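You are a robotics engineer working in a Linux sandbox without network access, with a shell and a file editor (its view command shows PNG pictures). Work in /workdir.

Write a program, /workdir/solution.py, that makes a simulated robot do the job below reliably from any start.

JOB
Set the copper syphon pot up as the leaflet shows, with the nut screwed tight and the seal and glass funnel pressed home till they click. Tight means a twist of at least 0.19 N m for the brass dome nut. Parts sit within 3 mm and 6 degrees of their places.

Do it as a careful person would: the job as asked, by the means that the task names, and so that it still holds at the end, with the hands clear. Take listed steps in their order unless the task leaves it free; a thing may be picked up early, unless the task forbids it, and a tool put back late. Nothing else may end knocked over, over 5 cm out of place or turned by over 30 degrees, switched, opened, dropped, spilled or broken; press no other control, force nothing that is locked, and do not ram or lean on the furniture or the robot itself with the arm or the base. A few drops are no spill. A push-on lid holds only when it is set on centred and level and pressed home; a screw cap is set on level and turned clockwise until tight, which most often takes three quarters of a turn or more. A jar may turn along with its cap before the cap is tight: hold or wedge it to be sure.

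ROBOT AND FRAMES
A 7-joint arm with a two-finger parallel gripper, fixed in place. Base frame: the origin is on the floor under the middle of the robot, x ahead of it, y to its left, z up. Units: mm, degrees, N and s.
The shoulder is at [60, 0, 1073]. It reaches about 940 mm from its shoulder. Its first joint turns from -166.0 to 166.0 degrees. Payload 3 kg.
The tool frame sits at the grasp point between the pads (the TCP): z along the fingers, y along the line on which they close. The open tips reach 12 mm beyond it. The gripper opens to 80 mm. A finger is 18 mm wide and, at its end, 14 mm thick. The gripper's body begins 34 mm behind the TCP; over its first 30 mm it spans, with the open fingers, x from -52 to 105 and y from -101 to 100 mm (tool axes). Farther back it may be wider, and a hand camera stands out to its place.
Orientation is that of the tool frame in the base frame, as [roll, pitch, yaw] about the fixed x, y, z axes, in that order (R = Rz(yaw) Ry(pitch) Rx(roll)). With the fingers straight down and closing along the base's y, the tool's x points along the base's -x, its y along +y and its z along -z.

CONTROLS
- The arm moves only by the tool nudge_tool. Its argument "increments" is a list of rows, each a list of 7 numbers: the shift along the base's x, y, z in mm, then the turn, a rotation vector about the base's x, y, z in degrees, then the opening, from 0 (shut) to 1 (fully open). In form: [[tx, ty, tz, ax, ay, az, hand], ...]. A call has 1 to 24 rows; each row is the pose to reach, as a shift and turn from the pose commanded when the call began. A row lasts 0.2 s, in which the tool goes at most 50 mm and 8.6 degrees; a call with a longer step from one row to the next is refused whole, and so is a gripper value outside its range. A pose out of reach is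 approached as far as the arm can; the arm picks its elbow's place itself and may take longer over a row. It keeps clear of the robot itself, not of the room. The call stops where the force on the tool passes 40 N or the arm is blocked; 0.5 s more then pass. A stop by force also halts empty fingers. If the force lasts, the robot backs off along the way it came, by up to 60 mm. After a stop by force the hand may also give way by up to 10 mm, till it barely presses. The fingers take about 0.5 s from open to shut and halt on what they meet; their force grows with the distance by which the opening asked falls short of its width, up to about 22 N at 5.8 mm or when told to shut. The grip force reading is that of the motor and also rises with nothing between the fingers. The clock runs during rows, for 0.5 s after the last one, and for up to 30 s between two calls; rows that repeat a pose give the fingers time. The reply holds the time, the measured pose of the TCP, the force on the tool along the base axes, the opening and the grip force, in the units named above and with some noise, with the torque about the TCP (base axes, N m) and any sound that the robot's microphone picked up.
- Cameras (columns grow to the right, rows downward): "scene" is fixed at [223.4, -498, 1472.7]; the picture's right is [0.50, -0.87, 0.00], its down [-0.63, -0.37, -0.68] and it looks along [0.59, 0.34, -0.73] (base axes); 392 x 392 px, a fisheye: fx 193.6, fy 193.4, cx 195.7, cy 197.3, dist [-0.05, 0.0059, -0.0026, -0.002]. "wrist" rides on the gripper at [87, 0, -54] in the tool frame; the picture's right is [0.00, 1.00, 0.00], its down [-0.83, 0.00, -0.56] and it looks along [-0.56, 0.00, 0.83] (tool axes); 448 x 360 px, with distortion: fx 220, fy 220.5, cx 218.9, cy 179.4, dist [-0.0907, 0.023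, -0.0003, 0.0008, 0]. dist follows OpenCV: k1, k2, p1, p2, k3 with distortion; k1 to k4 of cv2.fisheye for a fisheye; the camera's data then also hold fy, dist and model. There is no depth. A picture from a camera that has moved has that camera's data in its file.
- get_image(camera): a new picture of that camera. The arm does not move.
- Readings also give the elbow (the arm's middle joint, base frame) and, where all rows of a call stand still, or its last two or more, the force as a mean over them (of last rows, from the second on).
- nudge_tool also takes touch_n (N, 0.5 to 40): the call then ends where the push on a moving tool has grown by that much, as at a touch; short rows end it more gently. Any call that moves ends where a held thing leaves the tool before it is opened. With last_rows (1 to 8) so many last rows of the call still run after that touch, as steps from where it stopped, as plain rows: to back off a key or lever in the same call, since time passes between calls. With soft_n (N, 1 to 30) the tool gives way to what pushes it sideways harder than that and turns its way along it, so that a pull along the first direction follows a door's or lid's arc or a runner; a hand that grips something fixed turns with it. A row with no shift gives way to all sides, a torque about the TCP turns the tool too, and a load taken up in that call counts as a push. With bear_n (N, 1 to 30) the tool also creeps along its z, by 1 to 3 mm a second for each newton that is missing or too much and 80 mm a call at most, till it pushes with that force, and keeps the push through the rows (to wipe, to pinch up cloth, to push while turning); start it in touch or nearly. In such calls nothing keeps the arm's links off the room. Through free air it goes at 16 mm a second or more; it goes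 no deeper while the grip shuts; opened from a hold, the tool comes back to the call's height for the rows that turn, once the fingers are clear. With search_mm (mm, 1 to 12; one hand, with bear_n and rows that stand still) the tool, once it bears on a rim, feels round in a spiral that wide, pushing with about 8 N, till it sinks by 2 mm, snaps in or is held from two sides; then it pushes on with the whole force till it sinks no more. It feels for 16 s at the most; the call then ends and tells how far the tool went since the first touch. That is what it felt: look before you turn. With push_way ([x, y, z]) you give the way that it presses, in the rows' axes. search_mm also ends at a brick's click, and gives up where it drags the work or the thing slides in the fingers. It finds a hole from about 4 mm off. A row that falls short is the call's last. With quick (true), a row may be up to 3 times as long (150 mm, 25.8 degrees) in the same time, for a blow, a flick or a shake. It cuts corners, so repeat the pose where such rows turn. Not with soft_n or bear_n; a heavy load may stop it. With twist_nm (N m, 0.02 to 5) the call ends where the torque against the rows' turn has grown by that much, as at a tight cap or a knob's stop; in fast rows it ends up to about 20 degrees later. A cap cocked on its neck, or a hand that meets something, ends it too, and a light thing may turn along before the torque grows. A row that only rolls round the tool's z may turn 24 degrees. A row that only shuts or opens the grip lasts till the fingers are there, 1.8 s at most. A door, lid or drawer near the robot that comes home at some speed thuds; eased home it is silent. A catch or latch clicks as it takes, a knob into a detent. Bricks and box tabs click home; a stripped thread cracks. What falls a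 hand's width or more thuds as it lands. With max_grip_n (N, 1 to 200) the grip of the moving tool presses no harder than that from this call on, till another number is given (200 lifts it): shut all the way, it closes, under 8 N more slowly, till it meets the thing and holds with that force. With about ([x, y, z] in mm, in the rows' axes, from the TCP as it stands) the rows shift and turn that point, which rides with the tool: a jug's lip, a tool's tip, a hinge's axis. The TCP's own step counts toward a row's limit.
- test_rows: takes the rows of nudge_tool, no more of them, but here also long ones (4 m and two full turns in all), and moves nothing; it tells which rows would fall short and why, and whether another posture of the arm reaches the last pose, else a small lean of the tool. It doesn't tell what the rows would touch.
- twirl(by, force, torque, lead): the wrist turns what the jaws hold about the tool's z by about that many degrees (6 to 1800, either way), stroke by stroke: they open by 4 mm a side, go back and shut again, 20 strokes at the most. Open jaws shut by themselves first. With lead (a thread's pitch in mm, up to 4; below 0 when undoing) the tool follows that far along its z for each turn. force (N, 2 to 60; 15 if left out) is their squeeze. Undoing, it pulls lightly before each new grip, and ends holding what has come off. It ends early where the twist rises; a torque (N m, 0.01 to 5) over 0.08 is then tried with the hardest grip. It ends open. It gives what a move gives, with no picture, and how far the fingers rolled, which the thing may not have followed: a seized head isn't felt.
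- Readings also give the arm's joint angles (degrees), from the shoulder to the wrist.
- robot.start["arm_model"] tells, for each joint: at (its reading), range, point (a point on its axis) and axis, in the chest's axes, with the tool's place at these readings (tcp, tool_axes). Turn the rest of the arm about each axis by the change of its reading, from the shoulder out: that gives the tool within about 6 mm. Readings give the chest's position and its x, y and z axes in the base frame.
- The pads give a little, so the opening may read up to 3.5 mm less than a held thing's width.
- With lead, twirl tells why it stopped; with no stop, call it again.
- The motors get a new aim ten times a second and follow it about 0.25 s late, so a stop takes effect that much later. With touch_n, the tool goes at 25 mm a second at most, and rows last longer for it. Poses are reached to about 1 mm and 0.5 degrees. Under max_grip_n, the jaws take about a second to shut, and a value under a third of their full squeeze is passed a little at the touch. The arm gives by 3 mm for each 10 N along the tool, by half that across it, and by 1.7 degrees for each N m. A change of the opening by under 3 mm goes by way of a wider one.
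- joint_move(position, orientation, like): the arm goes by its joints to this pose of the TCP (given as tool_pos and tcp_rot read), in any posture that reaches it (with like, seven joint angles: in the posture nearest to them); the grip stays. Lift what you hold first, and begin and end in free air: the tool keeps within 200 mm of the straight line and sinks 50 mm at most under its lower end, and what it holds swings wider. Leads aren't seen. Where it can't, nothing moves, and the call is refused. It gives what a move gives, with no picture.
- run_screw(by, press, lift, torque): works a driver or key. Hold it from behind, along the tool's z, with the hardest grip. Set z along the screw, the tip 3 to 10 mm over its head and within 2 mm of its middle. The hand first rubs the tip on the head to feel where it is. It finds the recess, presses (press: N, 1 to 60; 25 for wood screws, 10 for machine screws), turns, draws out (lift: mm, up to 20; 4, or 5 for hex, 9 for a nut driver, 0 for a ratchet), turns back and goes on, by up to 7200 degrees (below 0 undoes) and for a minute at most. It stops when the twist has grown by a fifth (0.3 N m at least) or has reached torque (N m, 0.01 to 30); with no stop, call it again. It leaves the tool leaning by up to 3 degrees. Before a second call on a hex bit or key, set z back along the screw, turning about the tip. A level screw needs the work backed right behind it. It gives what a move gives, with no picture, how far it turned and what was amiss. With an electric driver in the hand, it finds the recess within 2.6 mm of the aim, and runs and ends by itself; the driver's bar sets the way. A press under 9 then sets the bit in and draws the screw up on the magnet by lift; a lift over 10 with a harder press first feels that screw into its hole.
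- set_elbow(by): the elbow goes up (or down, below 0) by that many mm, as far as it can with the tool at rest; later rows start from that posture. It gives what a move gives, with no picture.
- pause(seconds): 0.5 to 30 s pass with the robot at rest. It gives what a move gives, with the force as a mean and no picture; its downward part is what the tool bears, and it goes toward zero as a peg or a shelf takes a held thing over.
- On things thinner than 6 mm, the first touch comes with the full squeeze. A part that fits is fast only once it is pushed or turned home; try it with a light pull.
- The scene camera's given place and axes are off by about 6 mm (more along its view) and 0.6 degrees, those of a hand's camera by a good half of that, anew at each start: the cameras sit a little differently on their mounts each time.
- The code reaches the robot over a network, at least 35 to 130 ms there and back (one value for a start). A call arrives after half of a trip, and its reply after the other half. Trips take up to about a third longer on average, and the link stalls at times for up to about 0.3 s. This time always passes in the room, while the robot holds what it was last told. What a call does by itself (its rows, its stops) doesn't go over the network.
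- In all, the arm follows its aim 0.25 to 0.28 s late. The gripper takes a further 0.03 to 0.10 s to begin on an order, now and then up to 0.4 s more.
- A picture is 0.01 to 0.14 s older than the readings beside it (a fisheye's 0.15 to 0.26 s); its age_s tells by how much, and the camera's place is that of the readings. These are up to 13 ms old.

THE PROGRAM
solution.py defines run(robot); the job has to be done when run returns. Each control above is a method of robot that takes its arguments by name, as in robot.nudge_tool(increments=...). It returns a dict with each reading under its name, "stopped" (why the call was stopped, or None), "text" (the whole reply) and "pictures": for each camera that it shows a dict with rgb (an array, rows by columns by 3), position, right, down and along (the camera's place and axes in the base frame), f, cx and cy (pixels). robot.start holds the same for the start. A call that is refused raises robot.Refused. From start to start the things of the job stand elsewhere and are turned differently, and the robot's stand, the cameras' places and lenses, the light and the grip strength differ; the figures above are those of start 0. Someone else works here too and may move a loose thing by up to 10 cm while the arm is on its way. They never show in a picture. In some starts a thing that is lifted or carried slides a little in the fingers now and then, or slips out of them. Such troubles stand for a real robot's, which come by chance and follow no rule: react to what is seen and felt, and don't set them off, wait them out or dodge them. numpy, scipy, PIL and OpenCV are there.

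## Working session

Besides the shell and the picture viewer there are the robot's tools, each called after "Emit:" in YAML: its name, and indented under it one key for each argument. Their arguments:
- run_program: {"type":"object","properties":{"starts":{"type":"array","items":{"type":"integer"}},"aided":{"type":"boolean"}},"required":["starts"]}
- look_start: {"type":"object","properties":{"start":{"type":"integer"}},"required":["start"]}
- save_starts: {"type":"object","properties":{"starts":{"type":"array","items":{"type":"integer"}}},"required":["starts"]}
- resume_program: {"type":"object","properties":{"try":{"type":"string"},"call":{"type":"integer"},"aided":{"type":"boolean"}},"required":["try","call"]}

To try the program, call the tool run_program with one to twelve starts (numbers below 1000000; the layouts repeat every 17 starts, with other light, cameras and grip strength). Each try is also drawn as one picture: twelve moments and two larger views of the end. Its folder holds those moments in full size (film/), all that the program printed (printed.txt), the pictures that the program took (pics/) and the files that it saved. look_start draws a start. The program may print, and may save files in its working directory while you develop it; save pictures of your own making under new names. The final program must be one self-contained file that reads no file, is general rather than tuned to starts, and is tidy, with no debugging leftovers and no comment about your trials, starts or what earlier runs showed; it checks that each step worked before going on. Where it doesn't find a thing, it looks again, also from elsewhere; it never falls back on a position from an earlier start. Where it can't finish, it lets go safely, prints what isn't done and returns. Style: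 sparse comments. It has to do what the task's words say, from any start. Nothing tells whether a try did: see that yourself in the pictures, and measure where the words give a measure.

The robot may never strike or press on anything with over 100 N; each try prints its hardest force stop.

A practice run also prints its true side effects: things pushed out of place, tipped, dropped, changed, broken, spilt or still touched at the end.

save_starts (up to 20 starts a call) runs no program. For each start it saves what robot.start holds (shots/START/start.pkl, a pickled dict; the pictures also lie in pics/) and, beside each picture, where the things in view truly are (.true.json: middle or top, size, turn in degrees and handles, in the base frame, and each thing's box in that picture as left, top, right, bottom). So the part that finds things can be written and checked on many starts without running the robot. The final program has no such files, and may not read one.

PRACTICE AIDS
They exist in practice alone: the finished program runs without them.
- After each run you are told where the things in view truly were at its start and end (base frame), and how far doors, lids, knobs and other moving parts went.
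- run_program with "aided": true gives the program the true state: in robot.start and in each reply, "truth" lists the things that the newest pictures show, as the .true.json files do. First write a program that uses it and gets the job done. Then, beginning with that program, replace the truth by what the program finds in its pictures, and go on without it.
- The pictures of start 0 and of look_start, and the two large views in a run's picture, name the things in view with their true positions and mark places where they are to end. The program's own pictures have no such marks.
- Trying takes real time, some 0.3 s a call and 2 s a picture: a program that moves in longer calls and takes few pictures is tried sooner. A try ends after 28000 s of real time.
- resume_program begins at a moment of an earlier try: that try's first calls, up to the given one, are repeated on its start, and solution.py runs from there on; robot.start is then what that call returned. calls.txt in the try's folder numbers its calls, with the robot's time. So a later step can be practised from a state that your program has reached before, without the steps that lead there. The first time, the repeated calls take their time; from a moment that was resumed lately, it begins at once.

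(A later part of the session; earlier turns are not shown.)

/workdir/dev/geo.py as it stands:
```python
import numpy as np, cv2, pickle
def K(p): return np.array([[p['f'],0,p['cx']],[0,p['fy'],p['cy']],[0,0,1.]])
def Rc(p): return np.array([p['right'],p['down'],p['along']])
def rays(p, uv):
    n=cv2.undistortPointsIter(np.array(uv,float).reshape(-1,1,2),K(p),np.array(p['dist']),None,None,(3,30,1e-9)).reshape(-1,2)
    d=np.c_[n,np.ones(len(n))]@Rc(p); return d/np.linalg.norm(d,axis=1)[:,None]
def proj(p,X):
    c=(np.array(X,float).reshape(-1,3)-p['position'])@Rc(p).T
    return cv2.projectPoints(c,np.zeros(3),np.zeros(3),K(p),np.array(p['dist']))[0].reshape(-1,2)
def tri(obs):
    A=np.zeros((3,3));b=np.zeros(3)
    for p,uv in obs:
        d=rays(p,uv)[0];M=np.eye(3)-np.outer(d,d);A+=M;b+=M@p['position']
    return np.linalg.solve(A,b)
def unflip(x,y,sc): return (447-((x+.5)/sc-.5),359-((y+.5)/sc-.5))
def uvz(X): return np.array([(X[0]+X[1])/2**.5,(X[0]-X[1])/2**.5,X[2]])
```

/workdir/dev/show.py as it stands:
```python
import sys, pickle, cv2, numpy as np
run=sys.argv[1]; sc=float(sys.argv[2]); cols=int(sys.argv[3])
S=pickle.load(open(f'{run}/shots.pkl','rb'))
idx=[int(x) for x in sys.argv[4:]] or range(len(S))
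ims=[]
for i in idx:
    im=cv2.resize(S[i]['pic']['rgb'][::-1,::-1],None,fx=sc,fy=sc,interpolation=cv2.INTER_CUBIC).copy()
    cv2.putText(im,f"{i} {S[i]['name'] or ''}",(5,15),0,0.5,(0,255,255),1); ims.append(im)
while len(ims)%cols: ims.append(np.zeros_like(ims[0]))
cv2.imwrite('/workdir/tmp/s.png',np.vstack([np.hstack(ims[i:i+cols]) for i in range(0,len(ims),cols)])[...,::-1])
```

```bash
cd /workdir && cat > dev/base.py <<'E'
import numpy as np, cv2, pickle, json
from scipy.spatial.transform import Rotation as Rot

def rpy(r): return Rot.from_euler('xyz', r, degrees=True).as_matrix()
def Rz(a): return Rot.from_euler('z', a, degrees=True).as_matrix()
def Ry(a): return Rot.from_euler('y', a, degrees=True).as_matrix()
DOWN = np.diag([-1., 1, -1])
def down(yaw, lean=0):
    return Rz(yaw) @ Ry(-lean) @ DOWN
def W(u,v,z): return np.array([(u+v)/2**.5,(u-v)/2**.5,z])

def box(x,y,z,st=8):
    g=np.meshgrid(*[np.linspace(a,b,max(2,int((b-a)/st)+2)) for a,b in (x,y,z)]); return np.stack(g,-1).reshape(-1,3)
HAND=np.vstack([box((-10,10),(38,56),(-10,12)),box((-10,10),(-56,-38),(-10,12)),box((-12,12),(40,80),(-34,-10)),box((-12,12),(-80,-40),(-34,-10)),
   box((-52,52),(-101,101),(-110,-34),12),box((52,115),(-50,50),(-90,-34),12),box((-60,60),(-60,60),(-260,-110),15)])
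def clearance(p,R,things):
    P=HAND@R.T+p; d=P[:,2].min()-750
    for x,y,r,top in things:
        h=np.hypot(P[:,0]-x,P[:,1]-y)-r; v=P[:,2]-top
        d=min(d,(np.hypot(np.maximum(h,0),np.maximum(v,0))+np.minimum(np.maximum(h,v),0)).min())
    u=(P[:,0]+P[:,1])/2**.5; v=(P[:,0]-P[:,1])/2**.5
    m=(v>0)&(P[:,2]<1040)
    if m.any(): d=min(d,(((870+(P[m,2]-750)*0.57)-u[m])*0.87).min())
    return d

class Arm:
    def __init__(s, robot):
        s.r = robot; s.take(robot.start); s.open = min(1, s.last['width']/80); s.n=0; s.shots=[]; s.T={}
        s.truth(robot.start)
    def truth(s,r):
        for t in r.get('truth') or []: s.T[t['name'].split()[-1]]=t
    def take(s, d):
        s.last = d; s.p = np.array(d['tool_pos'], float); s.R = rpy(d['tcp_rot']); return d
    def go(s, p, R=None, open=None, step=45, astep=8, hold=0, **kw):
        p = np.array(p, float); R = s.R if R is None else R
        if open is not None: s.open = open
        d = p - s.p; rv = Rot.from_matrix(R @ s.R.T).as_rotvec(degrees=True)
        n = max(1, int(np.ceil(max(np.linalg.norm(d)/step, np.linalg.norm(rv)/astep))))
        done = 0
        while done < n:
            m = min(24-hold, n-done)
            rows = [[*(d*k/n), *(rv*k/n), s.open] for k in range(1, m+1)]
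            done += m
            if done == n: rows += [rows[-1]]*hold
            r = s.take(s.r.nudge_tool(increments=[[float(x) for x in w] for w in rows], **kw))
            if r['stopped']: print('STOP', r['stopped']); break
        return r
    def ok(s,p,R):
        d = p - s.p; rv = Rot.from_matrix(R @ s.R.T).as_rotvec(degrees=True)
        return s.r.test_rows(increments=[[*map(float,d),*map(float,rv),s.open]])
    def pic(s, name=None, cam='wrist'):
        r = s.r.get_image(camera=cam); p = r['pictures'][cam]; s.truth(r)
        s.shots.append(dict(name=name, pic=p, p0=s.p.copy(), p=np.array(r.get('tool_pos',s.p)), R=rpy(r['tcp_rot']) if 'tcp_rot' in r else s.R.copy(), truth=dict(s.T), width=r.get('width'), q=r.get('joint angles')))
        return p
    def save(s): pickle.dump(s.shots, open('shots.pkl','wb'))
    def view(s, target, dist, yaw, lean, off=0):
        R = down(yaw, lean); b=np.radians(34.2-off)
        along = R @ np.array([-np.sin(b), 0, np.cos(b)]); cam = np.array(target) - dist*along
        return cam - R @ np.array([87, 0, -54.]), R
    def obstacles(s):
        o=[]
        for k,t in s.T.items():
            c=t['centre']
            if k=='stand':
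                o+=[(*W(727,-26,0)[:2],16,960),(*W(762,98,0)[:2],10,815),(*W(727,-10,0)[:2],75,770),(*W(727,70,0)[:2],75,770)]
            elif k=='board': o.append((c[0],c[1],128,775))
            elif k!='leaflet': o.append((c[0],c[1],max(t['size'][:2])/2,t['foot_top_z'][1]))
        return o
E
cat > dev/e1.py <<'E'
def run(robot):
    a = Arm(robot)
    a.go([350,350,1150], down(45),hold=2); a.pic('over')
    print(robot.get_image(camera='wrist')['text'])
    a.go([480,480,1150], down(45),hold=2); a.pic('over')
    obs=a.obstacles()
    T=a.T
    print(a.ok(W(700,0,900),down(135)))
    print(a.ok(W(1100,0,900),down(135)))
    tg=[('windscreen',T['windscreen']['centre']),('lid',T['lid']['centre']),('burner',T['burner']['centre']),('snuffer',T['snuffer']['centre']),('seal',T['seal']['centre']),
        ('recess',W(727,50,770)),('tube',W(762,98,800)),('posttop',W(727,-26,945)),('nut',T['nut']['centre']),('fork',T['arm']['centre']),('wick',T['holder']['centre']),('filter',T['filter']['centre']),
        ('globe',T['globe']['centre']),('stirrer',np.array(T['stirrer']['centre'])+[0,0,40]),('funnel',np.array(T['funnel']['centre'])+[0,0,40])]
    for name,c in tg:
        for lean in (-15,40):
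            best=None
            for dist in range(105,300,10):
                for yaw in (45,25,65,5,85):
                    p,R=a.view(c,dist,yaw,lean,8)
                    if np.linalg.norm(p-R[:,2]*210-[60,0,1073])>770: continue
                    if min(clearance(p+[0,0,h],R,obs) for h in range(0,300,15))>12: best=p,R; break
                if best: break
            if not best: print('none',name,lean); continue
            p,R=best
            hz=1050
            while min(clearance(np.r_[(a.p+(p-a.p)*k)[:2],hz],RR,obs) for k in np.linspace(0,1,8) for RR in (R,a.R))<25: hz+=10
            lo=max(p[2],a.p[2])+10
            while lo<hz and min(clearance(np.r_[(a.p+(p-a.p)*k)[:2],lo],RR,obs) for k in np.linspace(0,1,12) for RR in (R,a.R))<30: lo+=10
            a.go(np.r_[a.p[:2],lo]); a.go(np.r_[p[:2],lo],R)
            if np.linalg.norm(a.p[:2]-p[:2])>8: print('short',name,lean,a.p,p); continue
            r=a.go(p,R,hold=2); print(name,lean,dist,yaw,p.round(),r['tool_pos'],r['joint angles'])
            a.pic(name)
    a.go(np.r_[a.p[:2],1100])
    a.save()
E
cat dev/base.py dev/e1.py > solution.py
```

```text
(no output)
```

Emit:
run_program:
  starts: [0]
  aided: true

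```text
start 0: the program ran to its end; ended at 159 s after 94 calls; force stops 0; side effects: none; picture: runs/005_start0/film.png
truly, at the start (base frame, mm): copper spirit burner middle [637.0, 396.0, 769.0], turned -35.0 degrees; white wick holder middle [415.0, 712.0, 775.0], turned -25.0 degrees; steel snuffer middle [492.0, 338.0, 761.0], turned -68.0 degrees; steel windscreen middle [672.0, 263.0, 777.0], turned -36.0 degrees; copper fork arm middle [318.0, 610.0, 754.0], turned -32.0 degrees; collared glass globe middle [491.0, 700.0, 818.0], turned -25.0 degrees; white cloth filter middle [347.0, 750.0, 803.0], turned -25.0 degrees; copper syphon lid middle [757.0, 378.0, 764.0], turned -56.0 degrees; round handled stirrer middle [470.0, 763.0, 823.0], turned -25.0 degrees; brass dome nut middle [420.0, 578.0, 761.0], turned -54.0 degrees; red rubber seal middle [451.0, 400.0, 760.0], turned -37.0 degrees; small glass funnel middle [415.0, 771.0, 877.0], turned -25.0 degrees; walnut syphon stand middle [535.0, 493.0, 854.0], turned -45.0 degrees; beech drying board middle [442.0, 736.0, 810.0], turned -25.0 degrees
truly, at the end (base frame, mm): copper spirit burner middle [637.0, 396.0, 769.0], turned -35.0 degrees; steel windscreen middle [672.0, 263.0, 777.0], turned -36.0 degrees; copper fork arm middle [318.0, 610.0, 754.0], turned -32.0 degrees; collared glass globe middle [491.0, 700.0, 818.0], turned -25.0 degrees; white cloth filter middle [347.0, 750.0, 803.0], turned -25.0 degrees; copper syphon lid middle [757.0, 378.0, 764.0], turned -56.0 degrees; round handled stirrer middle [470.0, 763.0, 823.0], turned -25.0 degrees; red rubber seal middle [451.0, 400.0, 760.0], turned -37.0 degrees; small glass funnel middle [415.0,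 771.0, 877.0], turned -25.0 degrees; flask cup middle [679.0, 834.0, 982.0], turned -45.0 degrees; beech drying board middle [442.0, 736.0, 810.0], turned -25.0 degrees; vacuum flask middle [679.0, 834.0, 876.0], turned -45.0 degrees; walnut syphon stand middle [535.0, 493.0, 854.0], turned -45.0 degrees
': [750.0, 959.0]}, {'name': 'flask cup', 'centre': [679.0, 834.0, 982.0], 'size': [74.0, 72.0, 66.0], 'yaw': -45.0, 'tilt': 0, 'foot_top_z': [949.0, 1015.0]}], 'pictures': {}}
short windscreen -15 [ 672.3  324.9 1160. ] [707.11825434 298.11825434 805.32303977]
windscreen 40 105 45 [676. 267. 834.] [676.4, 265.3, 834.2] [37.2, 36.8, -11.7, 108.2, 104.1, 16.9, -113.3]
none lid -15
lid 40 165 5 [708. 374. 845.] [707.8, 371.8, 845.0] [74.1, 61.2, -44.3, 96.3, 63.5, 7.6, -8.0]
burner -15 145 85 [641. 438. 837.] [640.1, 439.4, 836.9] [63.7, 63.4, -40.1, 65.1, 25.9, 72.1, -56.6]
burner 40 105 45 [641. 400. 826.] [641.0, 399.0, 824.7] [55.0, 44.4, -17.2, 99.4, 107.2, 10.9, -101.5]
snuffer -15 115 45 [526. 372. 799.] [523.7, 368.5, 797.7] [74.4, 46.9, -39.6, 102.8, 32.0, 58.6, -25.6]
snuffer 40 105 45 [496. 342. 818.] [497.3, 341.7, 819.2] [71.2, 29.6, -28.3, 125.9, 143.2, 16.1, -134.8]
seal -15 205 65 [464. 427. 886.] [463.4, 427.3, 885.0] [78.5, 32.6, -34.2, 106.0, 15.0, 61.7, -27.6]
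seal 40 105 45 [455. 404. 817.] [458.5, 405.8, 818.2] [47.4, 33.1, -1.9, 140.2, -0.6, -33.1, 1.8]
recess -15 235 5 [574. 481. 926.] [573.3, 480.9, 923.4] [51.5, 45.6, -15.9, 71.8, 20.4, 77.5, 27.3]
recess 40 135 65 [540. 459. 839.] [539.4, 457.8, 840.1] [28.0, 37.2, 22.4, 107.7, 100.1, 1.5, -122.6]
none tube -15
tube 40 105 85 [609. 475. 857.] [609.1, 472.6, 855.9] [26.9, 40.7, 14.1, 99.5, 58.9, 24.0, -101.2]
none posttop -15
posttop 40 105 45 [ 499.  536. 1002.] [497.5, 538.1, 1002.7] [77.4, 21.5, -24.4, 119.3, 23.8, 2.0, -10.9]
nut -15 185 85 [423. 612. 868.] [423.0, 613.2, 866.5] [74.5, 54.3, -21.4, 66.6, 11.0, 75.3, -29.4]
nut 40 115 25 [416. 576. 822.] [414.3, 571.8, 822.1] [101.9, 50.2, -41.9, 117.7, 5.1, -5.5, 49.2]
fork -15 125 5 [364. 614. 802.] [360.2, 612.7, 801.7] [81.6, 52.3, -26.7, 83.6, 38.4, 62.5, 35.3]
fork 40 105 45 [322. 614. 811.] [319.7, 614.9, 810.8] [101.1, 47.3, -32.9, 119.7, 2.0, -14.7, 37.4]
none wick -15
wick 40 165 65 [394. 667. 856.] [395.0, 667.2, 856.3] [60.0, 43.8, 0.9, 104.9, -15.5, -9.1, 11.9]
none filter -15
filter 40 115 45 [344. 747. 864.] [344.4, 747.0, 860.1] [84.7, 51.7, -20.7, 88.0, -26.7, 7.8, 56.8]
none globe -15
globe 40 235 25 [388. 652. 927.] [386.5, 653.6, 926.8] [91.3, 36.3, -30.4, 104.2, -35.1, 17.3, 77.0]
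none stirrer -15
stirrer 40 205 65 [434. 685. 960.] [431.3, 684.6, 958.7] [52.0, 36.6, 9.4, 99.8, -13.1, 4.0, 5.5]
none funnel -15
funnel 40 155 45 [386. 742. 994.] [386.5, 742.5, 993.6] [76.9, 38.9, -13.2, 87.8, -23.2, 18.3, 44.1]
```

```bash
cd /workdir && grep -v truth runs/005_start0/printed.txt | head -20; grep truth runs/005_start0/printed.txt | cut -c1-900; python3 dev/show.py runs/005_start0 1.3 3 2 3 4 5 6 7 8 9 10 11 12 13
```

```text
taken
short windscreen -15 [ 672.3  324.9 1160. ] [707.11825434 298.11825434 805.32303977]
windscreen 40 105 45 [676. 267. 834.] [676.4, 265.3, 834.2] [37.2, 36.8, -11.7, 108.2, 104.1, 16.9, -113.3]
none lid -15
lid 40 165 5 [708. 374. 845.] [707.8, 371.8, 845.0] [74.1, 61.2, -44.3, 96.3, 63.5, 7.6, -8.0]
burner -15 145 85 [641. 438. 837.] [640.1, 439.4, 836.9] [63.7, 63.4, -40.1, 65.1, 25.9, 72.1, -56.6]
burner 40 105 45 [641. 400. 826.] [641.0, 399.0, 824.7] [55.0, 44.4, -17.2, 99.4, 107.2, 10.9, -101.5]
snuffer -15 115 45 [526. 372. 799.] [523.7, 368.5, 797.7] [74.4, 46.9, -39.6, 102.8, 32.0, 58.6, -25.6]
snuffer 40 105 45 [496. 342. 818.] [497.3, 341.7, 819.2] [71.2, 29.6, -28.3, 125.9, 143.2, 16.1, -134.8]
seal -15 205 65 [464. 427. 886.] [463.4, 427.3, 885.0] [78.5, 32.6, -34.2, 106.0, 15.0, 61.7, -27.6]
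seal 40 105 45 [455. 404. 817.] [458.5, 405.8, 818.2] [47.4, 33.1, -1.9, 140.2, -0.6, -33.1, 1.8]
recess -15 235 5 [574. 481. 926.] [573.3, 480.9, 923.4] [51.5, 45.6, -15.9, 71.8, 20.4, 77.5, 27.3]
recess 40 135 65 [540. 459. 839.] [539.4, 457.8, 840.1] [28.0, 37.2, 22.4, 107.7, 100.1, 1.5, -122.6]
none tube -15
tube 40 105 85 [609. 475. 857.] [609.1, 472.6, 855.9] [26.9, 40.7, 14.1, 99.5, 58.9, 24.0, -101.2]
none posttop -15
posttop 40 105 45 [ 499.  536. 1002.] [497.5, 538.1, 1002.7] [77.4, 21.5, -24.4, 119.3, 23.8, 2.0, -10.9]
nut -15 185 85 [423. 612. 868.] [423.0, 613.2, 866.5] [74.5, 54.3, -21.4, 66.6, 11.0, 75.3, -29.4]
nut 40 115 25 [416. 576. 822.] [414.3, 571.8, 822.1] [101.9, 50.2, -41.9, 117.7, 5.1, -5.5, 49.2]
fork -15 125 5 [364. 614. 802.] [360.2, 612.7, 801.7] [81.6, 52.3, -26.7, 83.6, 38.4, 62.5, 35.3]
{'stopped': None, 'text': 'every row is in reach', 'every row is in reach': '', 'truth': [{'name': 'copper spirit burner', 'centre': [637.0, 396.0, 769.0], 'size': [56.0, 56.0, 38.0], 'yaw': -35.0, 'tilt': 0, 'foot_top_z': [750.0, 788.0]}, {'name': 'white wick holder', 'centre': [415.0, 712.0, 775.0], 'size': [22.0, 22.0, 39.0], 'yaw': -25.0, 'tilt': 0, 'foot_top_z': [756.0, 795.0]}, {'name': 'steel snuffer', 'centre': [492.0, 338.0, 761.0], 'size': [20.0, 20.0, 23.0], 'yaw': -68.0, 'tilt': 0, 'foot_top_z': [750.0, 773.0]}, {'name': 'steel windscreen', 'centre': [672.0, 263.0, 777.0], 'size': [57.0, 57.0, 54.0], 'yaw': -36.0, 'tilt': 0, 'foot_top_z': [750.0, 804.0]}, {'name': 'copper fork arm', 'centre': [318.0, 610.0, 754.0], 'size': [114.0, 66.0, 9.0], 'yaw': -32.0, 'tilt': 0, 'foot_top_z': [750.0, 759.0]}, {'name': 'collared glass globe', 'centre': [491.0, 700.0, 818.0], 'size': [80.0
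{'stopped': None, 'text': 'would fall short: row 1 (row 1: the arm is stretched; short by 324.0 mm and 59.0 degrees; no clear posture reaches the last pose from here)', 'would fall short': 'row 1 (row 1: the arm is stretched; short by 324.0 mm and 59.0 degrees; no clear posture reaches the last pose from here)', 'truth': [{'name': 'copper spirit burner', 'centre': [637.0, 396.0, 769.0], 'size': [56.0, 56.0, 38.0], 'yaw': -35.0, 'tilt': 0, 'foot_top_z': [750.0, 788.0]}, {'name': 'white wick holder', 'centre': [415.0, 712.0, 775.0], 'size': [22.0, 22.0, 39.0], 'yaw': -25.0, 'tilt': 0, 'foot_top_z': [756.0, 795.0]}, {'name': 'steel snuffer', 'centre': [492.0, 338.0, 761.0], 'size': [20.0, 20.0, 23.0], 'yaw': -68.0, 'tilt': 0, 'foot_top_z': [750.0, 773.0]}, {'name': 'steel windscreen', 'centre': [672.0, 263.0, 777.0], 'size': [57.0, 57.0, 54.0], 'yaw': -36.0, 'tilt': 0, 'foot_top_z': [750.0,
```

View /workdir/tmp/s.png

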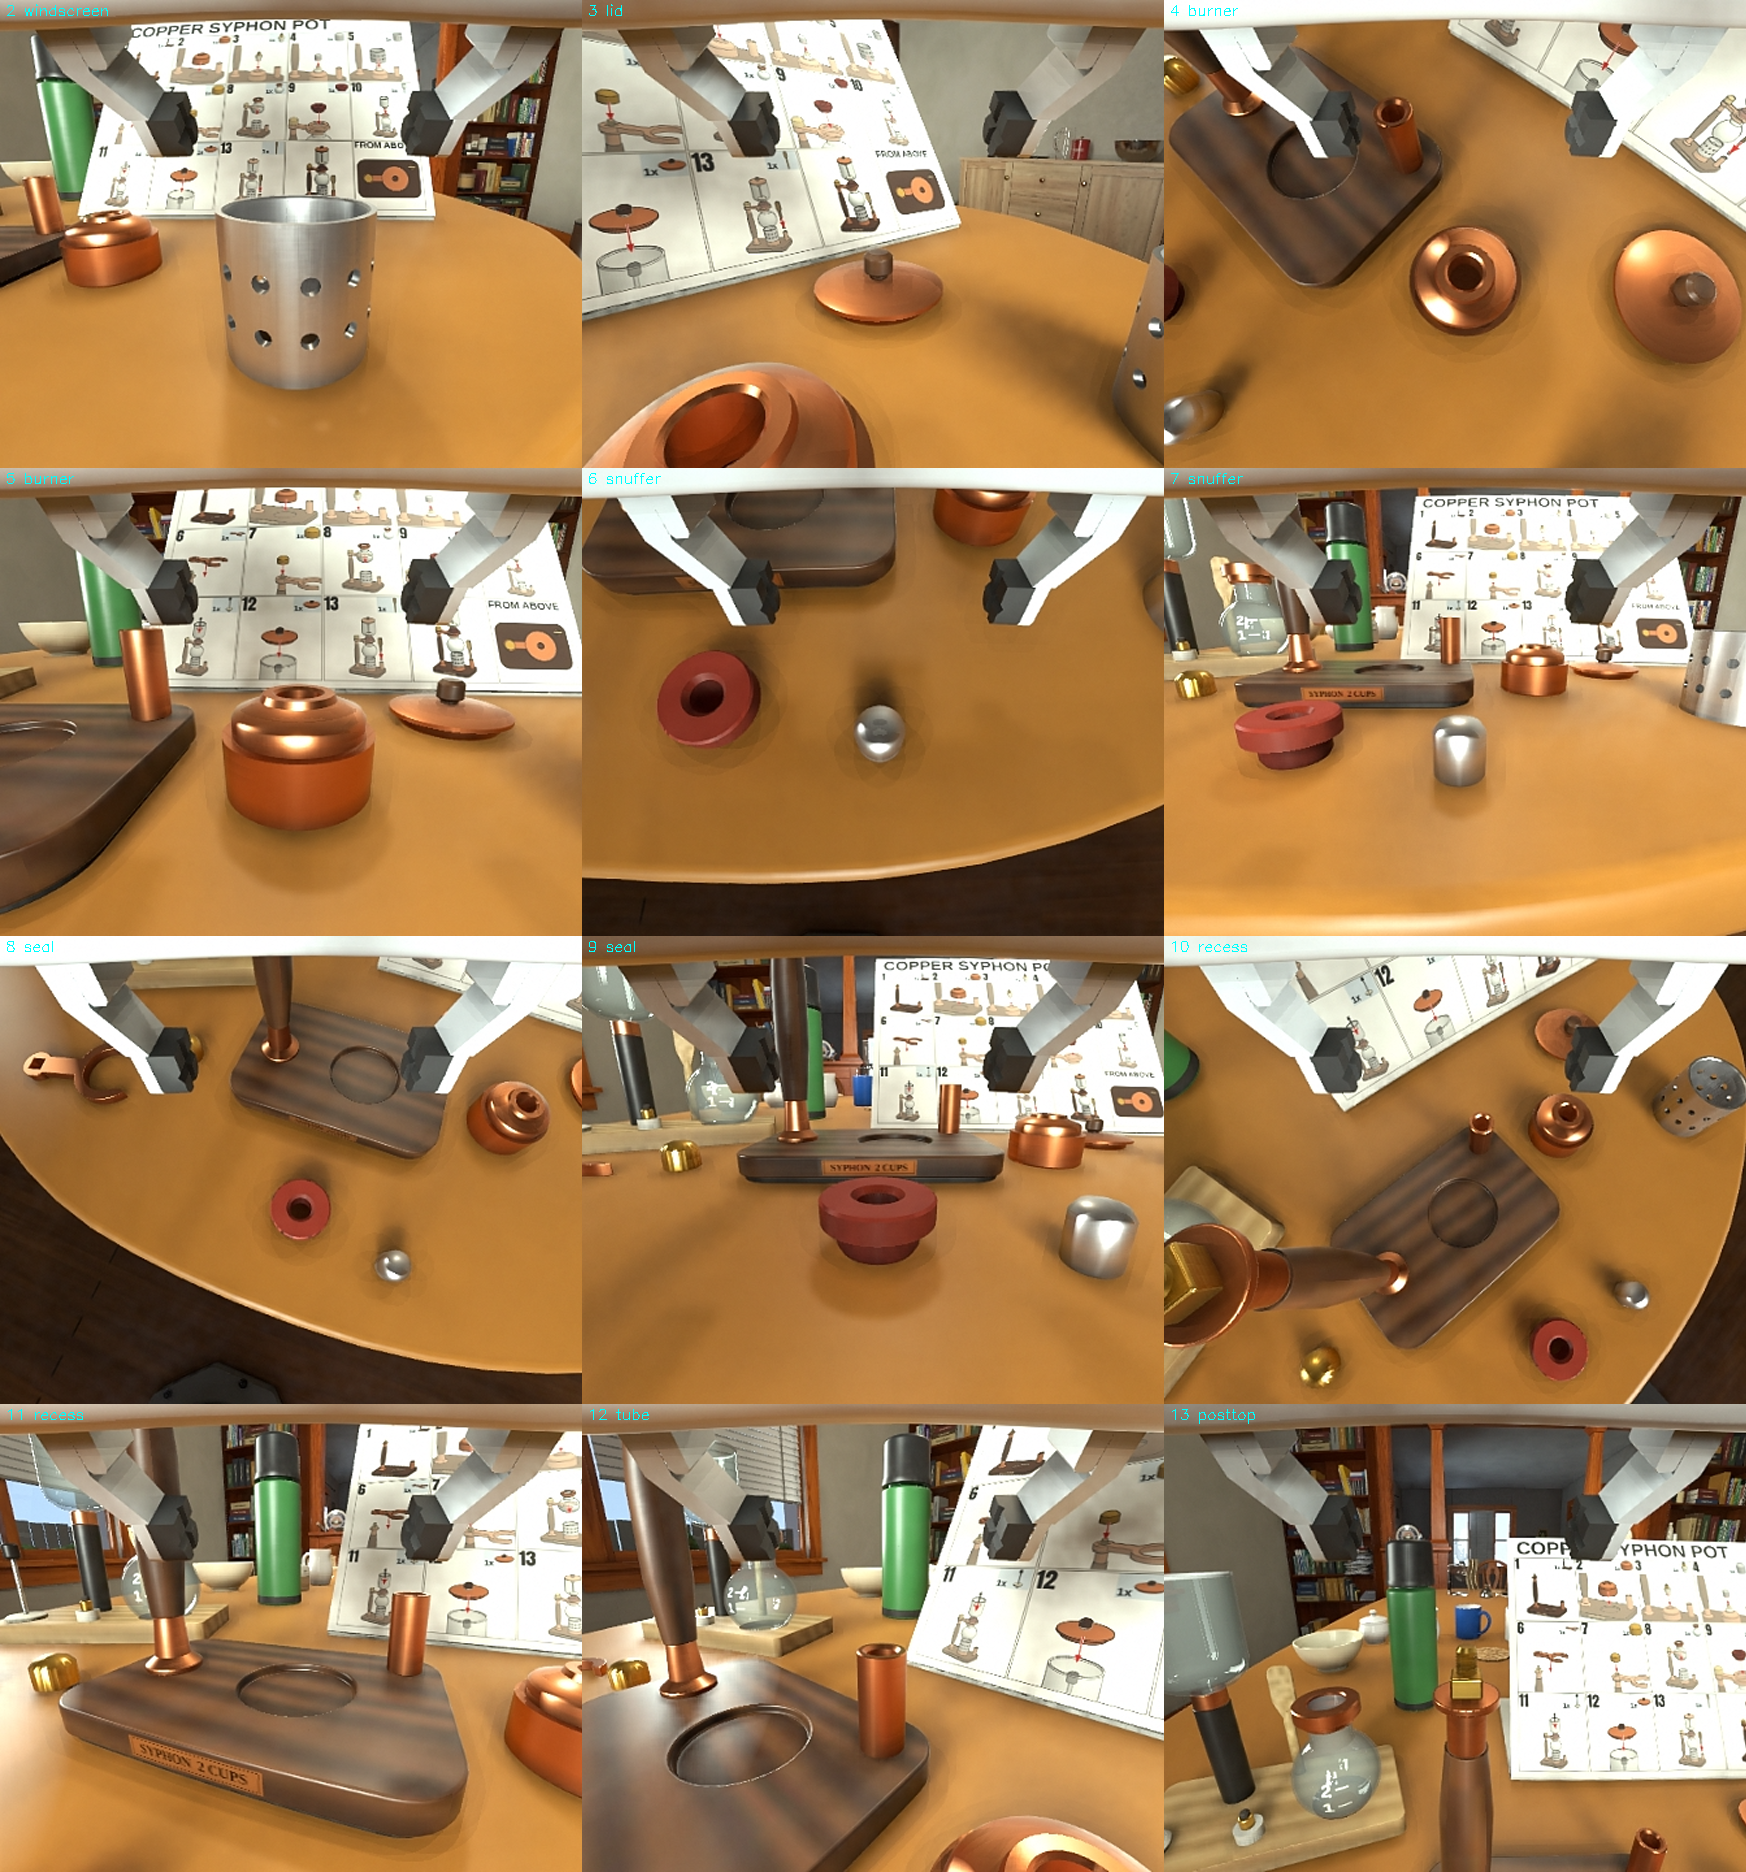

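```bash
cd /workdir && python3 dev/show.py runs/005_start0 1.3 3 14 15 16 17 18 19 20 21 22
```

```text
(no output)
```

View /workdir/tmp/s.png

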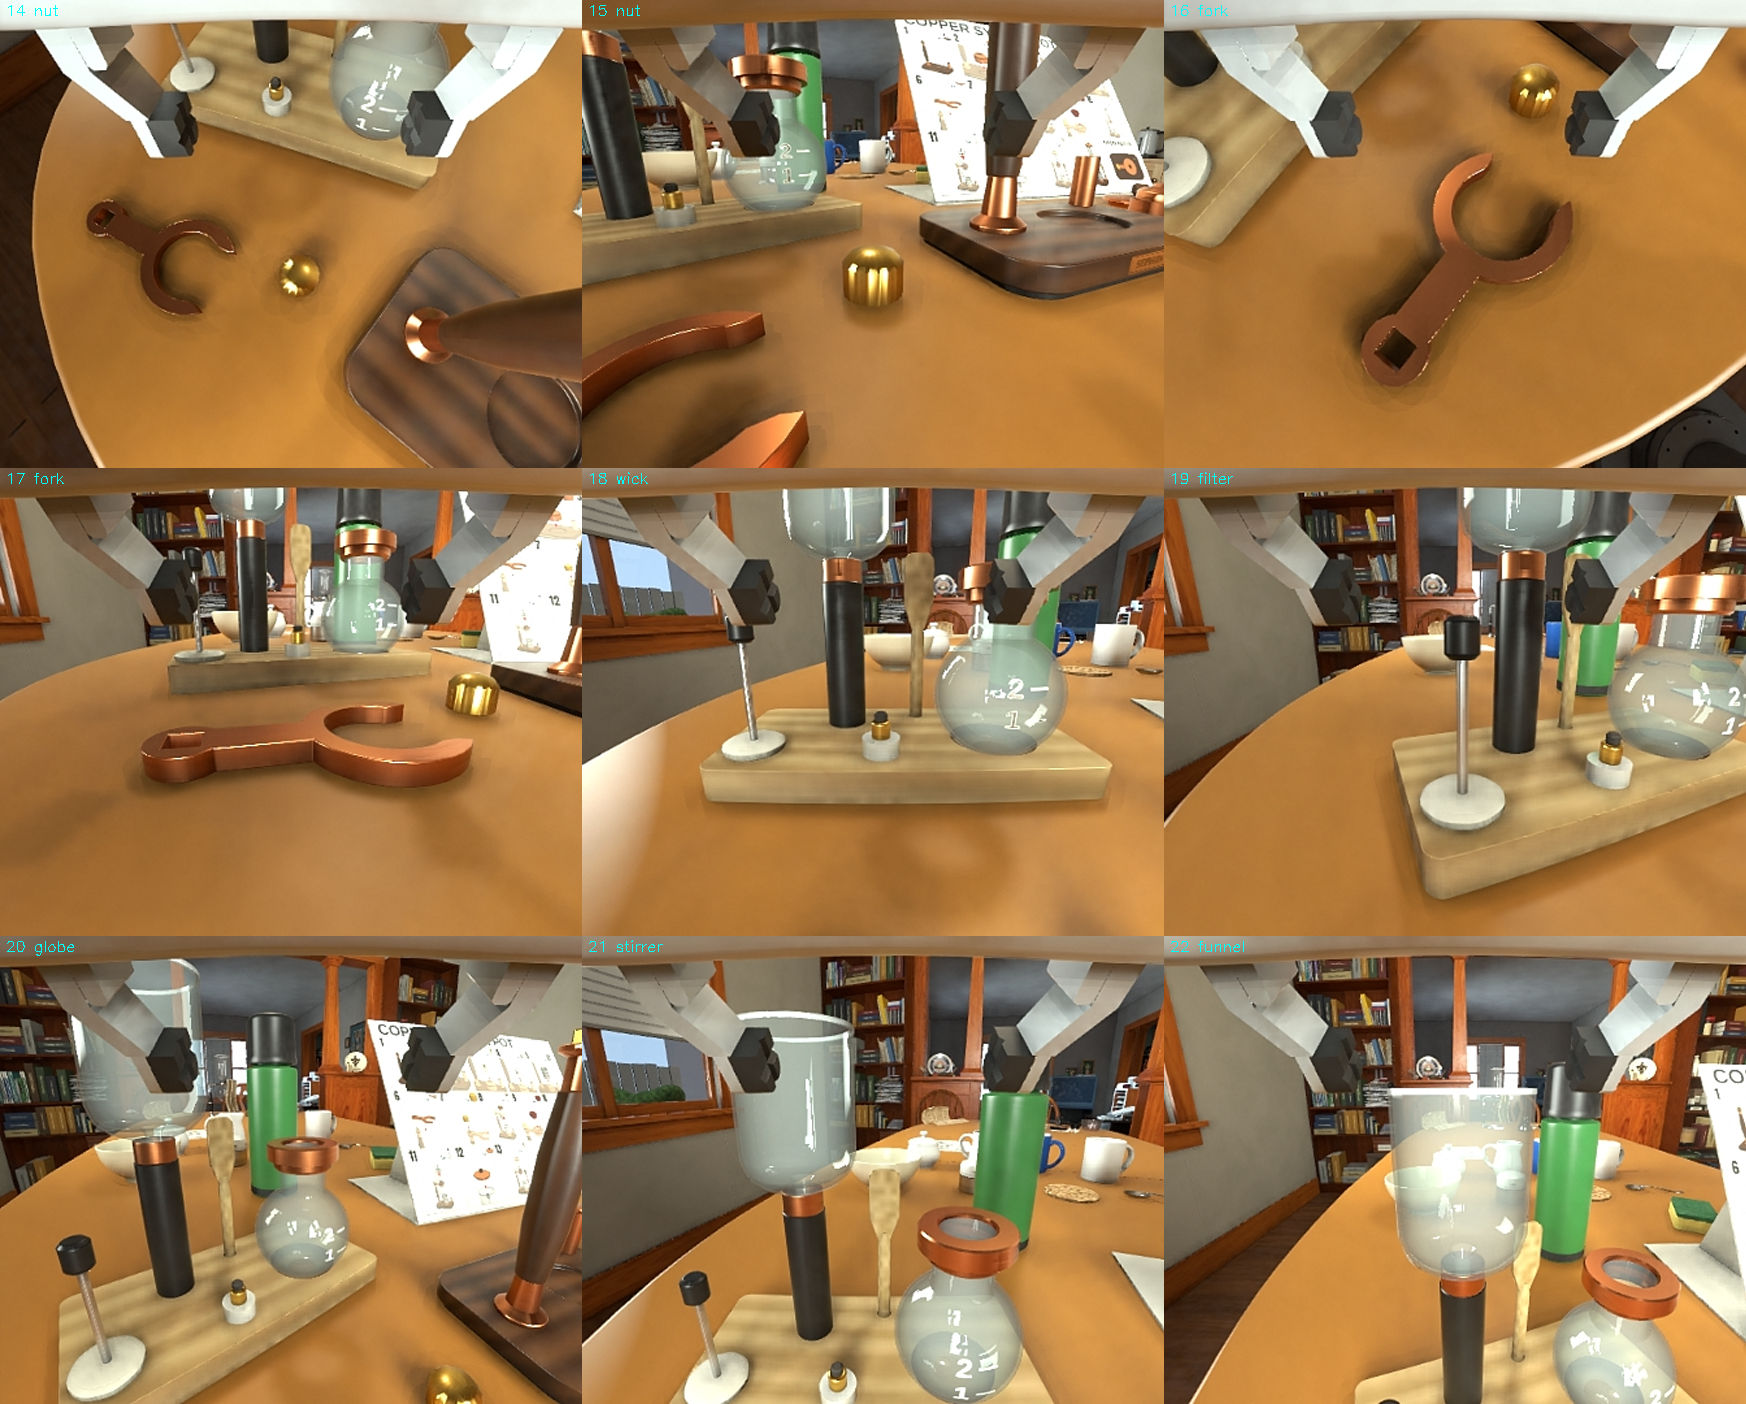

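```bash
cd /workdir && cat > dev/ba.py <<'E'
import sys; sys.path.insert(0,'/workdir/dev')
from geo import *
from scipy.spatial.transform import Rotation as Rot
from scipy.optimize import least_squares
R0=np.array([[0,1,0],[-.8268,0,-.5625],[-.5625,0,.8268]]);T0=np.array([86.8,0,-54.1])
def feats(p):
    g=cv2.cvtColor(p['rgb'],cv2.COLOR_RGB2GRAY); g=cv2.resize(g,None,fx=2,fy=2,interpolation=cv2.INTER_CUBIC)
    m=np.full(g.shape,255,np.uint8); m[470:,:300]=0; m[470:,580:]=0; m[670:]=0
    k,d=cv2.SIFT_create(contrastThreshold=0.02,enable_precise_upscale=True).detectAndCompute(g,m)
    return (np.array([a.pt for a in k])+.5)/2-.5,d
def matches(P):
    F=[feats(p) for p in P]; out=[]
    for i in range(len(P)):
        for j in range(i):
            mm=cv2.BFMatcher().knnMatch(F[i][1],F[j][1],k=2)
            mm=[a for a,b in mm if a.distance<.75*b.distance]
            if len(mm)<8: continue
            out.append((i,j,F[i][0][[m.queryIdx for m in mm]],F[j][0][[m.trainIdx for m in mm]]))
    return out
def corr(p,x):
    R=Rc(p); q=dict(p); q['position']=p['position']+R.T@x[:3]; R2=Rot.from_rotvec(x[3:6],degrees=True).as_matrix()@R
    q['right'],q['down'],q['along']=R2
    if len(x)>6: q['f']=p['f']+x[6];q['fy']=p['fy']+x[7];q['cx']=p['cx']+x[8];q['cy']=p['cy']+x[9];q['dist']=p['dist']+np.r_[x[10]/100,0,0,0,0]
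    return q
def res(Q,M):
    r=[]
    for i,j,a,b in M:
        da,db=rays(Q[i],a),rays(Q[j],b); t=Q[j]['position']-Q[i]['position']; t/=np.linalg.norm(t)
        na,nb=np.cross(t,da),np.cross(t,db)
        r.append(220*(na*db).sum(1)/np.sqrt((na**2).sum(1)+(nb**2).sum(1)))
    return np.concatenate(r)
def fit(P,M,n=6):
    x=np.zeros(n)
    for sc in (3,1,.4):
        s=least_squares(lambda x:res([corr(p,x) for p in P],M),x,loss='cauchy',f_scale=sc); x=s.x
    r=s.fun; sd=np.sqrt(np.diag(np.linalg.inv(s.jac.T@s.jac)))*.3
    print(x.round(2),sd.round(2),len(r),np.median(abs(r)).round(3),(abs(r)<1).mean().round(2))
    return x
if __name__=='__main__':
    S=pickle.load(open(sys.argv[1]+'/shots.pkl','rb')); P=[s['pic'] for s in S]
    M=matches(P)
    fit(P,M); fit(P,M,11)
    P2=[]
    for s in S:
        q=dict(s['pic']); q['position']=s['p']+s['R']@T0; q['right'],q['down'],q['along']=R0@s['R'].T; P2.append(q)
        print((s['R'].T@(s['pic']['position']-s['p'])).round(1), Rot.from_matrix(Rc(q)@Rc(s['pic']).T).as_rotvec(degrees=True).round(2))
    fit(P2,M); fit(P2,M,11)
E
time python3 dev/ba.py runs/005_start0
```

```text
[ 0.23  0.8  -4.55 -0.06 -0.49 -0.08] [0.11 0.16 0.06 0.01 0.01 0.01] 13187 25.585 0.27
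[-0.19  0.41 -4.95 -0.1  -0.24 -0.13  0.36  0.53 -1.16 -0.38  0.06] [0.11 0.16 0.1  0.04 0.02 0.01 0.09 0.1  0.11 0.15 0.05] 13187 25.588 0.27
[ 87.    0.7 -53.9] [-0.08 -0.06 -0.01]
[ 86.5   0.5 -54.2] [-0.01 -0.1   0.04]
[ 86.4   0.7 -54.1] [-0.05 -0.11 -0.05]
[ 86.6   0.6 -54.5] [-0.04 -0.11 -0.03]
[ 86.5   0.7 -54. ] [-0.01 -0.08  0.06]
[ 86.3   0.5 -54.1] [-0.08  0.01 -0.04]
[ 86.9   0.5 -54.1] [-0.07 -0.08 -0.  ]
[ 86.6   0.8 -54.2] [-0.08 -0.08 -0.04]
[ 86.7   0.8 -53.9] [-0.03 -0.12  0.02]
[ 86.6   0.4 -54.2] [-0.04 -0.06 -0.05]
[ 87.4   0.5 -54. ] [-0.12 -0.07  0.05]
[ 86.    0.8 -53.9] [-0.04 -0.05 -0.1 ]
[ 86.    0.7 -53.9] [-0.02 -0.05 -0.08]
[ 86.5   1.  -54.1] [-0.04 -0.05 -0.04]
[ 86.2   0.6 -54.2] [ 0.04 -0.08  0.03]
[ 86.4   0.2 -54.2] [-0.03  0.02  0.  ]
[ 87.3   0.3 -54. ] [-0.08 -0.04  0.05]
[ 86.4   0.4 -53.8] [-0.05 -0.07 -0.03]
[ 86.2   0.8 -54. ] [-0.04 -0.14 -0.08]
[ 86.3   0.5 -54.2] [-0.08 -0.02 -0.06]
[ 86.3   0.7 -54.4] [-0.04 -0.1  -0.05]
[ 86.    0.7 -53.9] [ 0.03 -0.07 -0.06]
[ 86.4   0.6 -54.3] [-0.02 -0.03 -0.05]
[ 0.67  0.86 -4.08 -0.03 -0.4  -0.1 ] [0.1  0.15 0.06 0.01 0.01 0.01] 13187 25.476 0.27
[ 0.45  0.77 -4.27 -0.04 -0.25 -0.12  0.12  0.07 -0.68 -0.05  0.11] [0.11 0.16 0.11 0.04 0.03 0.01 0.1  0.11 0.11 0.16 0.05] 13187 25.521 0.27
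real	2m48.469s
user	3m10.091s
sys	0m7.742s
```

```bash
cd /workdir && cat > dev/ba.py <<'E'
import sys; sys.path.insert(0,'/workdir/dev')
from geo import *
from scipy.spatial.transform import Rotation as Rot
from scipy.optimize import least_squares
R0=np.array([[0,1,0],[-.8268,0,-.5625],[-.5625,0,.8268]]);T0=np.array([86.8,0,-54.1])
def feats(p):
    g=cv2.cvtColor(p['rgb'],cv2.COLOR_RGB2GRAY); g=cv2.resize(g,None,fx=2,fy=2,interpolation=cv2.INTER_CUBIC)
    m=np.full(g.shape,255,np.uint8); m[470:,:300]=0; m[470:,580:]=0; m[670:]=0
    k,d=cv2.SIFT_create(contrastThreshold=0.02,enable_precise_upscale=True).detectAndCompute(g,m)
    return (np.array([a.pt for a in k])+.5)/2-.5,d
def matches(P):
    F=[feats(p) for p in P]; I=[];J=[];A=[];B=[]
    for i in range(len(P)):
        for j in range(i):
            mm=cv2.BFMatcher().knnMatch(F[i][1],F[j][1],k=2)
            mm=[a for a,b in mm if a.distance<.7*b.distance]
            if len(mm)<8: continue
            I+=[i]*len(mm);J+=[j]*len(mm);A+=list(rays(P[i],F[i][0][[m.queryIdx for m in mm]])@Rc(P[i]).T);B+=list(rays(P[j],F[j][0][[m.trainIdx for m in mm]])@Rc(P[j]).T)
    return [np.array(x) for x in (I,J,A,B)]
def corr(p,x):
    R=Rc(p); q=dict(p); q['position']=p['position']+R.T@x[:3]; R2=Rot.from_rotvec(x[3:6],degrees=True).as_matrix()@R
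    q['right'],q['down'],q['along']=R2
    return q
def res(Q,M):
    I,J,A,B=M; R=np.array([Rc(q) for q in Q]); C=np.array([q['position'] for q in Q])
    da=np.einsum('ni,nij->nj',A,R[I]);db=np.einsum('ni,nij->nj',B,R[J]); t=C[J]-C[I]
    na,nb=np.cross(t,da),np.cross(t,db)
    return 220*(na*db).sum(1)/np.sqrt((na**2).sum(1)+(nb**2).sum(1))
def fit(P,M,n=6):
    x=np.zeros(n)
    for sc in (3,1,.4):
        k=abs(res([corr(p,x) for p in P],M))<sc*4; M2=[m[k] for m in M]
        s=least_squares(lambda x:res([corr(p,x) for p in P],M2),x,loss='cauchy',f_scale=sc,diff_step=None); x=s.x
    r=s.fun; sd=np.sqrt(np.diag(np.linalg.inv(s.jac.T@s.jac)))*.3
    print(x.round(2),sd.round(2),len(r),np.median(abs(r)).round(3))
    return x
def calibrated(run):
    import os
    S=pickle.load(open(run+'/shots.pkl','rb')); f=run+'/cal.npy'
    if not os.path.exists(f):
        P=[s['pic'] for s in S]; np.save(f,fit(P,matches(P)))
    x=np.load(f)
    for s in S: s['pic']=corr(s['pic'],x)
    return S
if __name__=='__main__':
    S=pickle.load(open(sys.argv[1]+'/shots.pkl','rb')); P=[s['pic'] for s in S]
    M=matches(P)
    x=fit(P,M); np.save(sys.argv[1]+'/cal.npy',x)
    P2=[];P3=[]
    for s in S:
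        q=dict(s['pic']); q['position']=s['p']+s['R']@T0; P3.append(dict(q)); q['right'],q['down'],q['along']=R0@s['R'].T; P2.append(q)
    fit(P2,M); fit(P3,M)
E
time python3 dev/ba.py runs/005_start0
cat > tmp/a.py <<'E'
import sys; sys.path.insert(0,'/workdir/dev')
from ba import *
S=calibrated('runs/005_start0'); T=S[-1]['truth']
def rect(i,c,z0,z1,w,sc):
    p=S[i]['pic']; d=np.array(c[:2])-p['position'][:2]; d/=np.linalg.norm(d); r=np.array([d[1],-d[0],0])
    a,z=np.meshgrid(np.arange(-w,w,1/sc),np.arange(z1,z0,-1/sc))
    X=np.r_[c[:2],0]+a[...,None]*r+z[...,None]*[0,0,1]
    uv=proj(p,X).reshape(*a.shape,2).astype('f4')
    im=cv2.remap(p['rgb'],uv[...,0],uv[...,1],cv2.INTER_CUBIC)
    o=im.copy()
    for k in range(-100,100,5):
        cv2.line(o,(int((k+w)*sc),0),(int((k+w)*sc),2000),(0,255,255) if k%10==0 else (0,120,255),1)
    for k in range(700,1100,5):
        cv2.line(o,(0,int((z1-k)*sc)),(2000,int((z1-k)*sc)),(0,255,255) if k%10==0 else (0,120,255),1)
    im=cv2.addWeighted(im,.75,o,.25,0)
    for k in range(700,1100,10): cv2.putText(im,str(k-750),(0,int((z1-k)*sc)+4),0,.4,(255,255,0),1)
    for k in range(-100,100,10): cv2.putText(im,str(k),(int((k+w)*sc)-6,10),0,.4,(255,255,0),1)
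    return im
C=lambda n:np.array(T[n]['centre'])
if __name__=='__main__':
  ims=[rect(2,C('windscreen'),735,815,40,7),rect(5,C('burner'),730,810,40,7),rect(5,C('lid'),730,810,40,7),rect(7,C('snuffer'),735,791,28,10),rect(9,C('seal'),735,791,28,10),rect(15,C('nut'),735,791,28,10)]
  cv2.imwrite('tmp/s.png',np.vstack([np.hstack(ims[:3]),np.hstack(ims[3:])])[...,::-1])
E
python3 tmp/a.py; cp tmp/a.py dev/rect.py
```

```text
[ 0.21  1.09 -4.63 -0.08 -0.48 -0.08] [0.12 0.2  0.07 0.01 0.01 0.01] 2956 0.147
[ 0.67  1.13 -4.15 -0.05 -0.39 -0.11] [0.12 0.18 0.06 0.01 0.01 0.01] 2960 0.157
[ 0.03  1.2  -4.13 -0.12 -0.47 -0.11] [0.12 0.19 0.07 0.01 0.01 0.01] 2962 0.151
real	0m16.073s
user	0m26.918s
sys	0m1.578s
```

View /workdir/tmp/s.png

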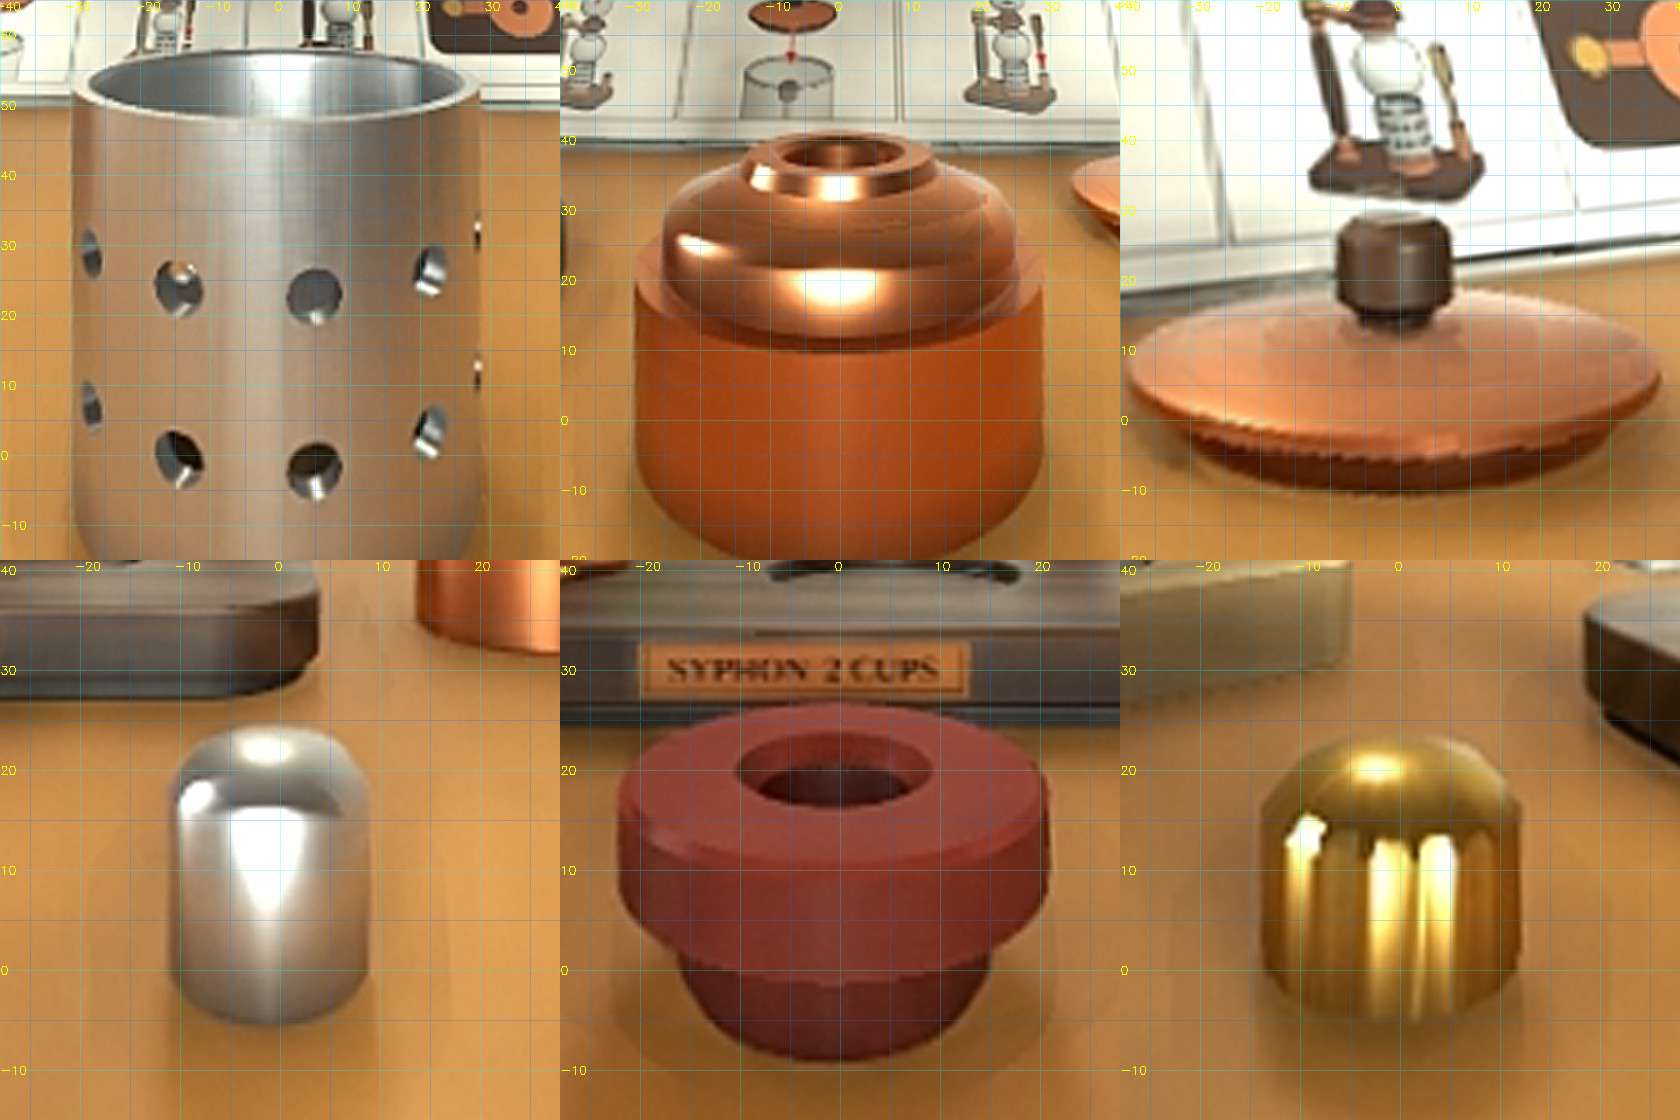

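```bash
cd /workdir && cat > tmp/a.py <<'E'
import sys; sys.path.insert(0,'/workdir/dev')
from rect import *
W=lambda u,v,z=0: np.array([(u+v)/2**.5,(u-v)/2**.5,z])
ims=[rect(18,C('globe'),755,885,50,6),rect(19,C('filter'),745,875,30,6),rect(18,C('stirrer'),765,895,25,6),rect(19,C('holder'),752,804,20,15)]
ims2=[rect(22,C('funnel'),860,990,50,6),rect(13,W(727,-26),910,975,25,12),rect(12,W(762,98),755,820,20,12),rect(21,C('globe'),825,890,30,12)]
a,b=np.hstack([i[:780] for i in ims]),np.hstack([i[:780] for i in ims2])
w=max(a.shape[1],b.shape[1]); pad=lambda a:np.pad(a,((0,0),(0,w-a.shape[1]),(0,0)))
cv2.imwrite('tmp/s.png',np.vstack([pad(a),pad(b)])[...,::-1])
E
python3 tmp/a.py
```

```text
(no output)
```

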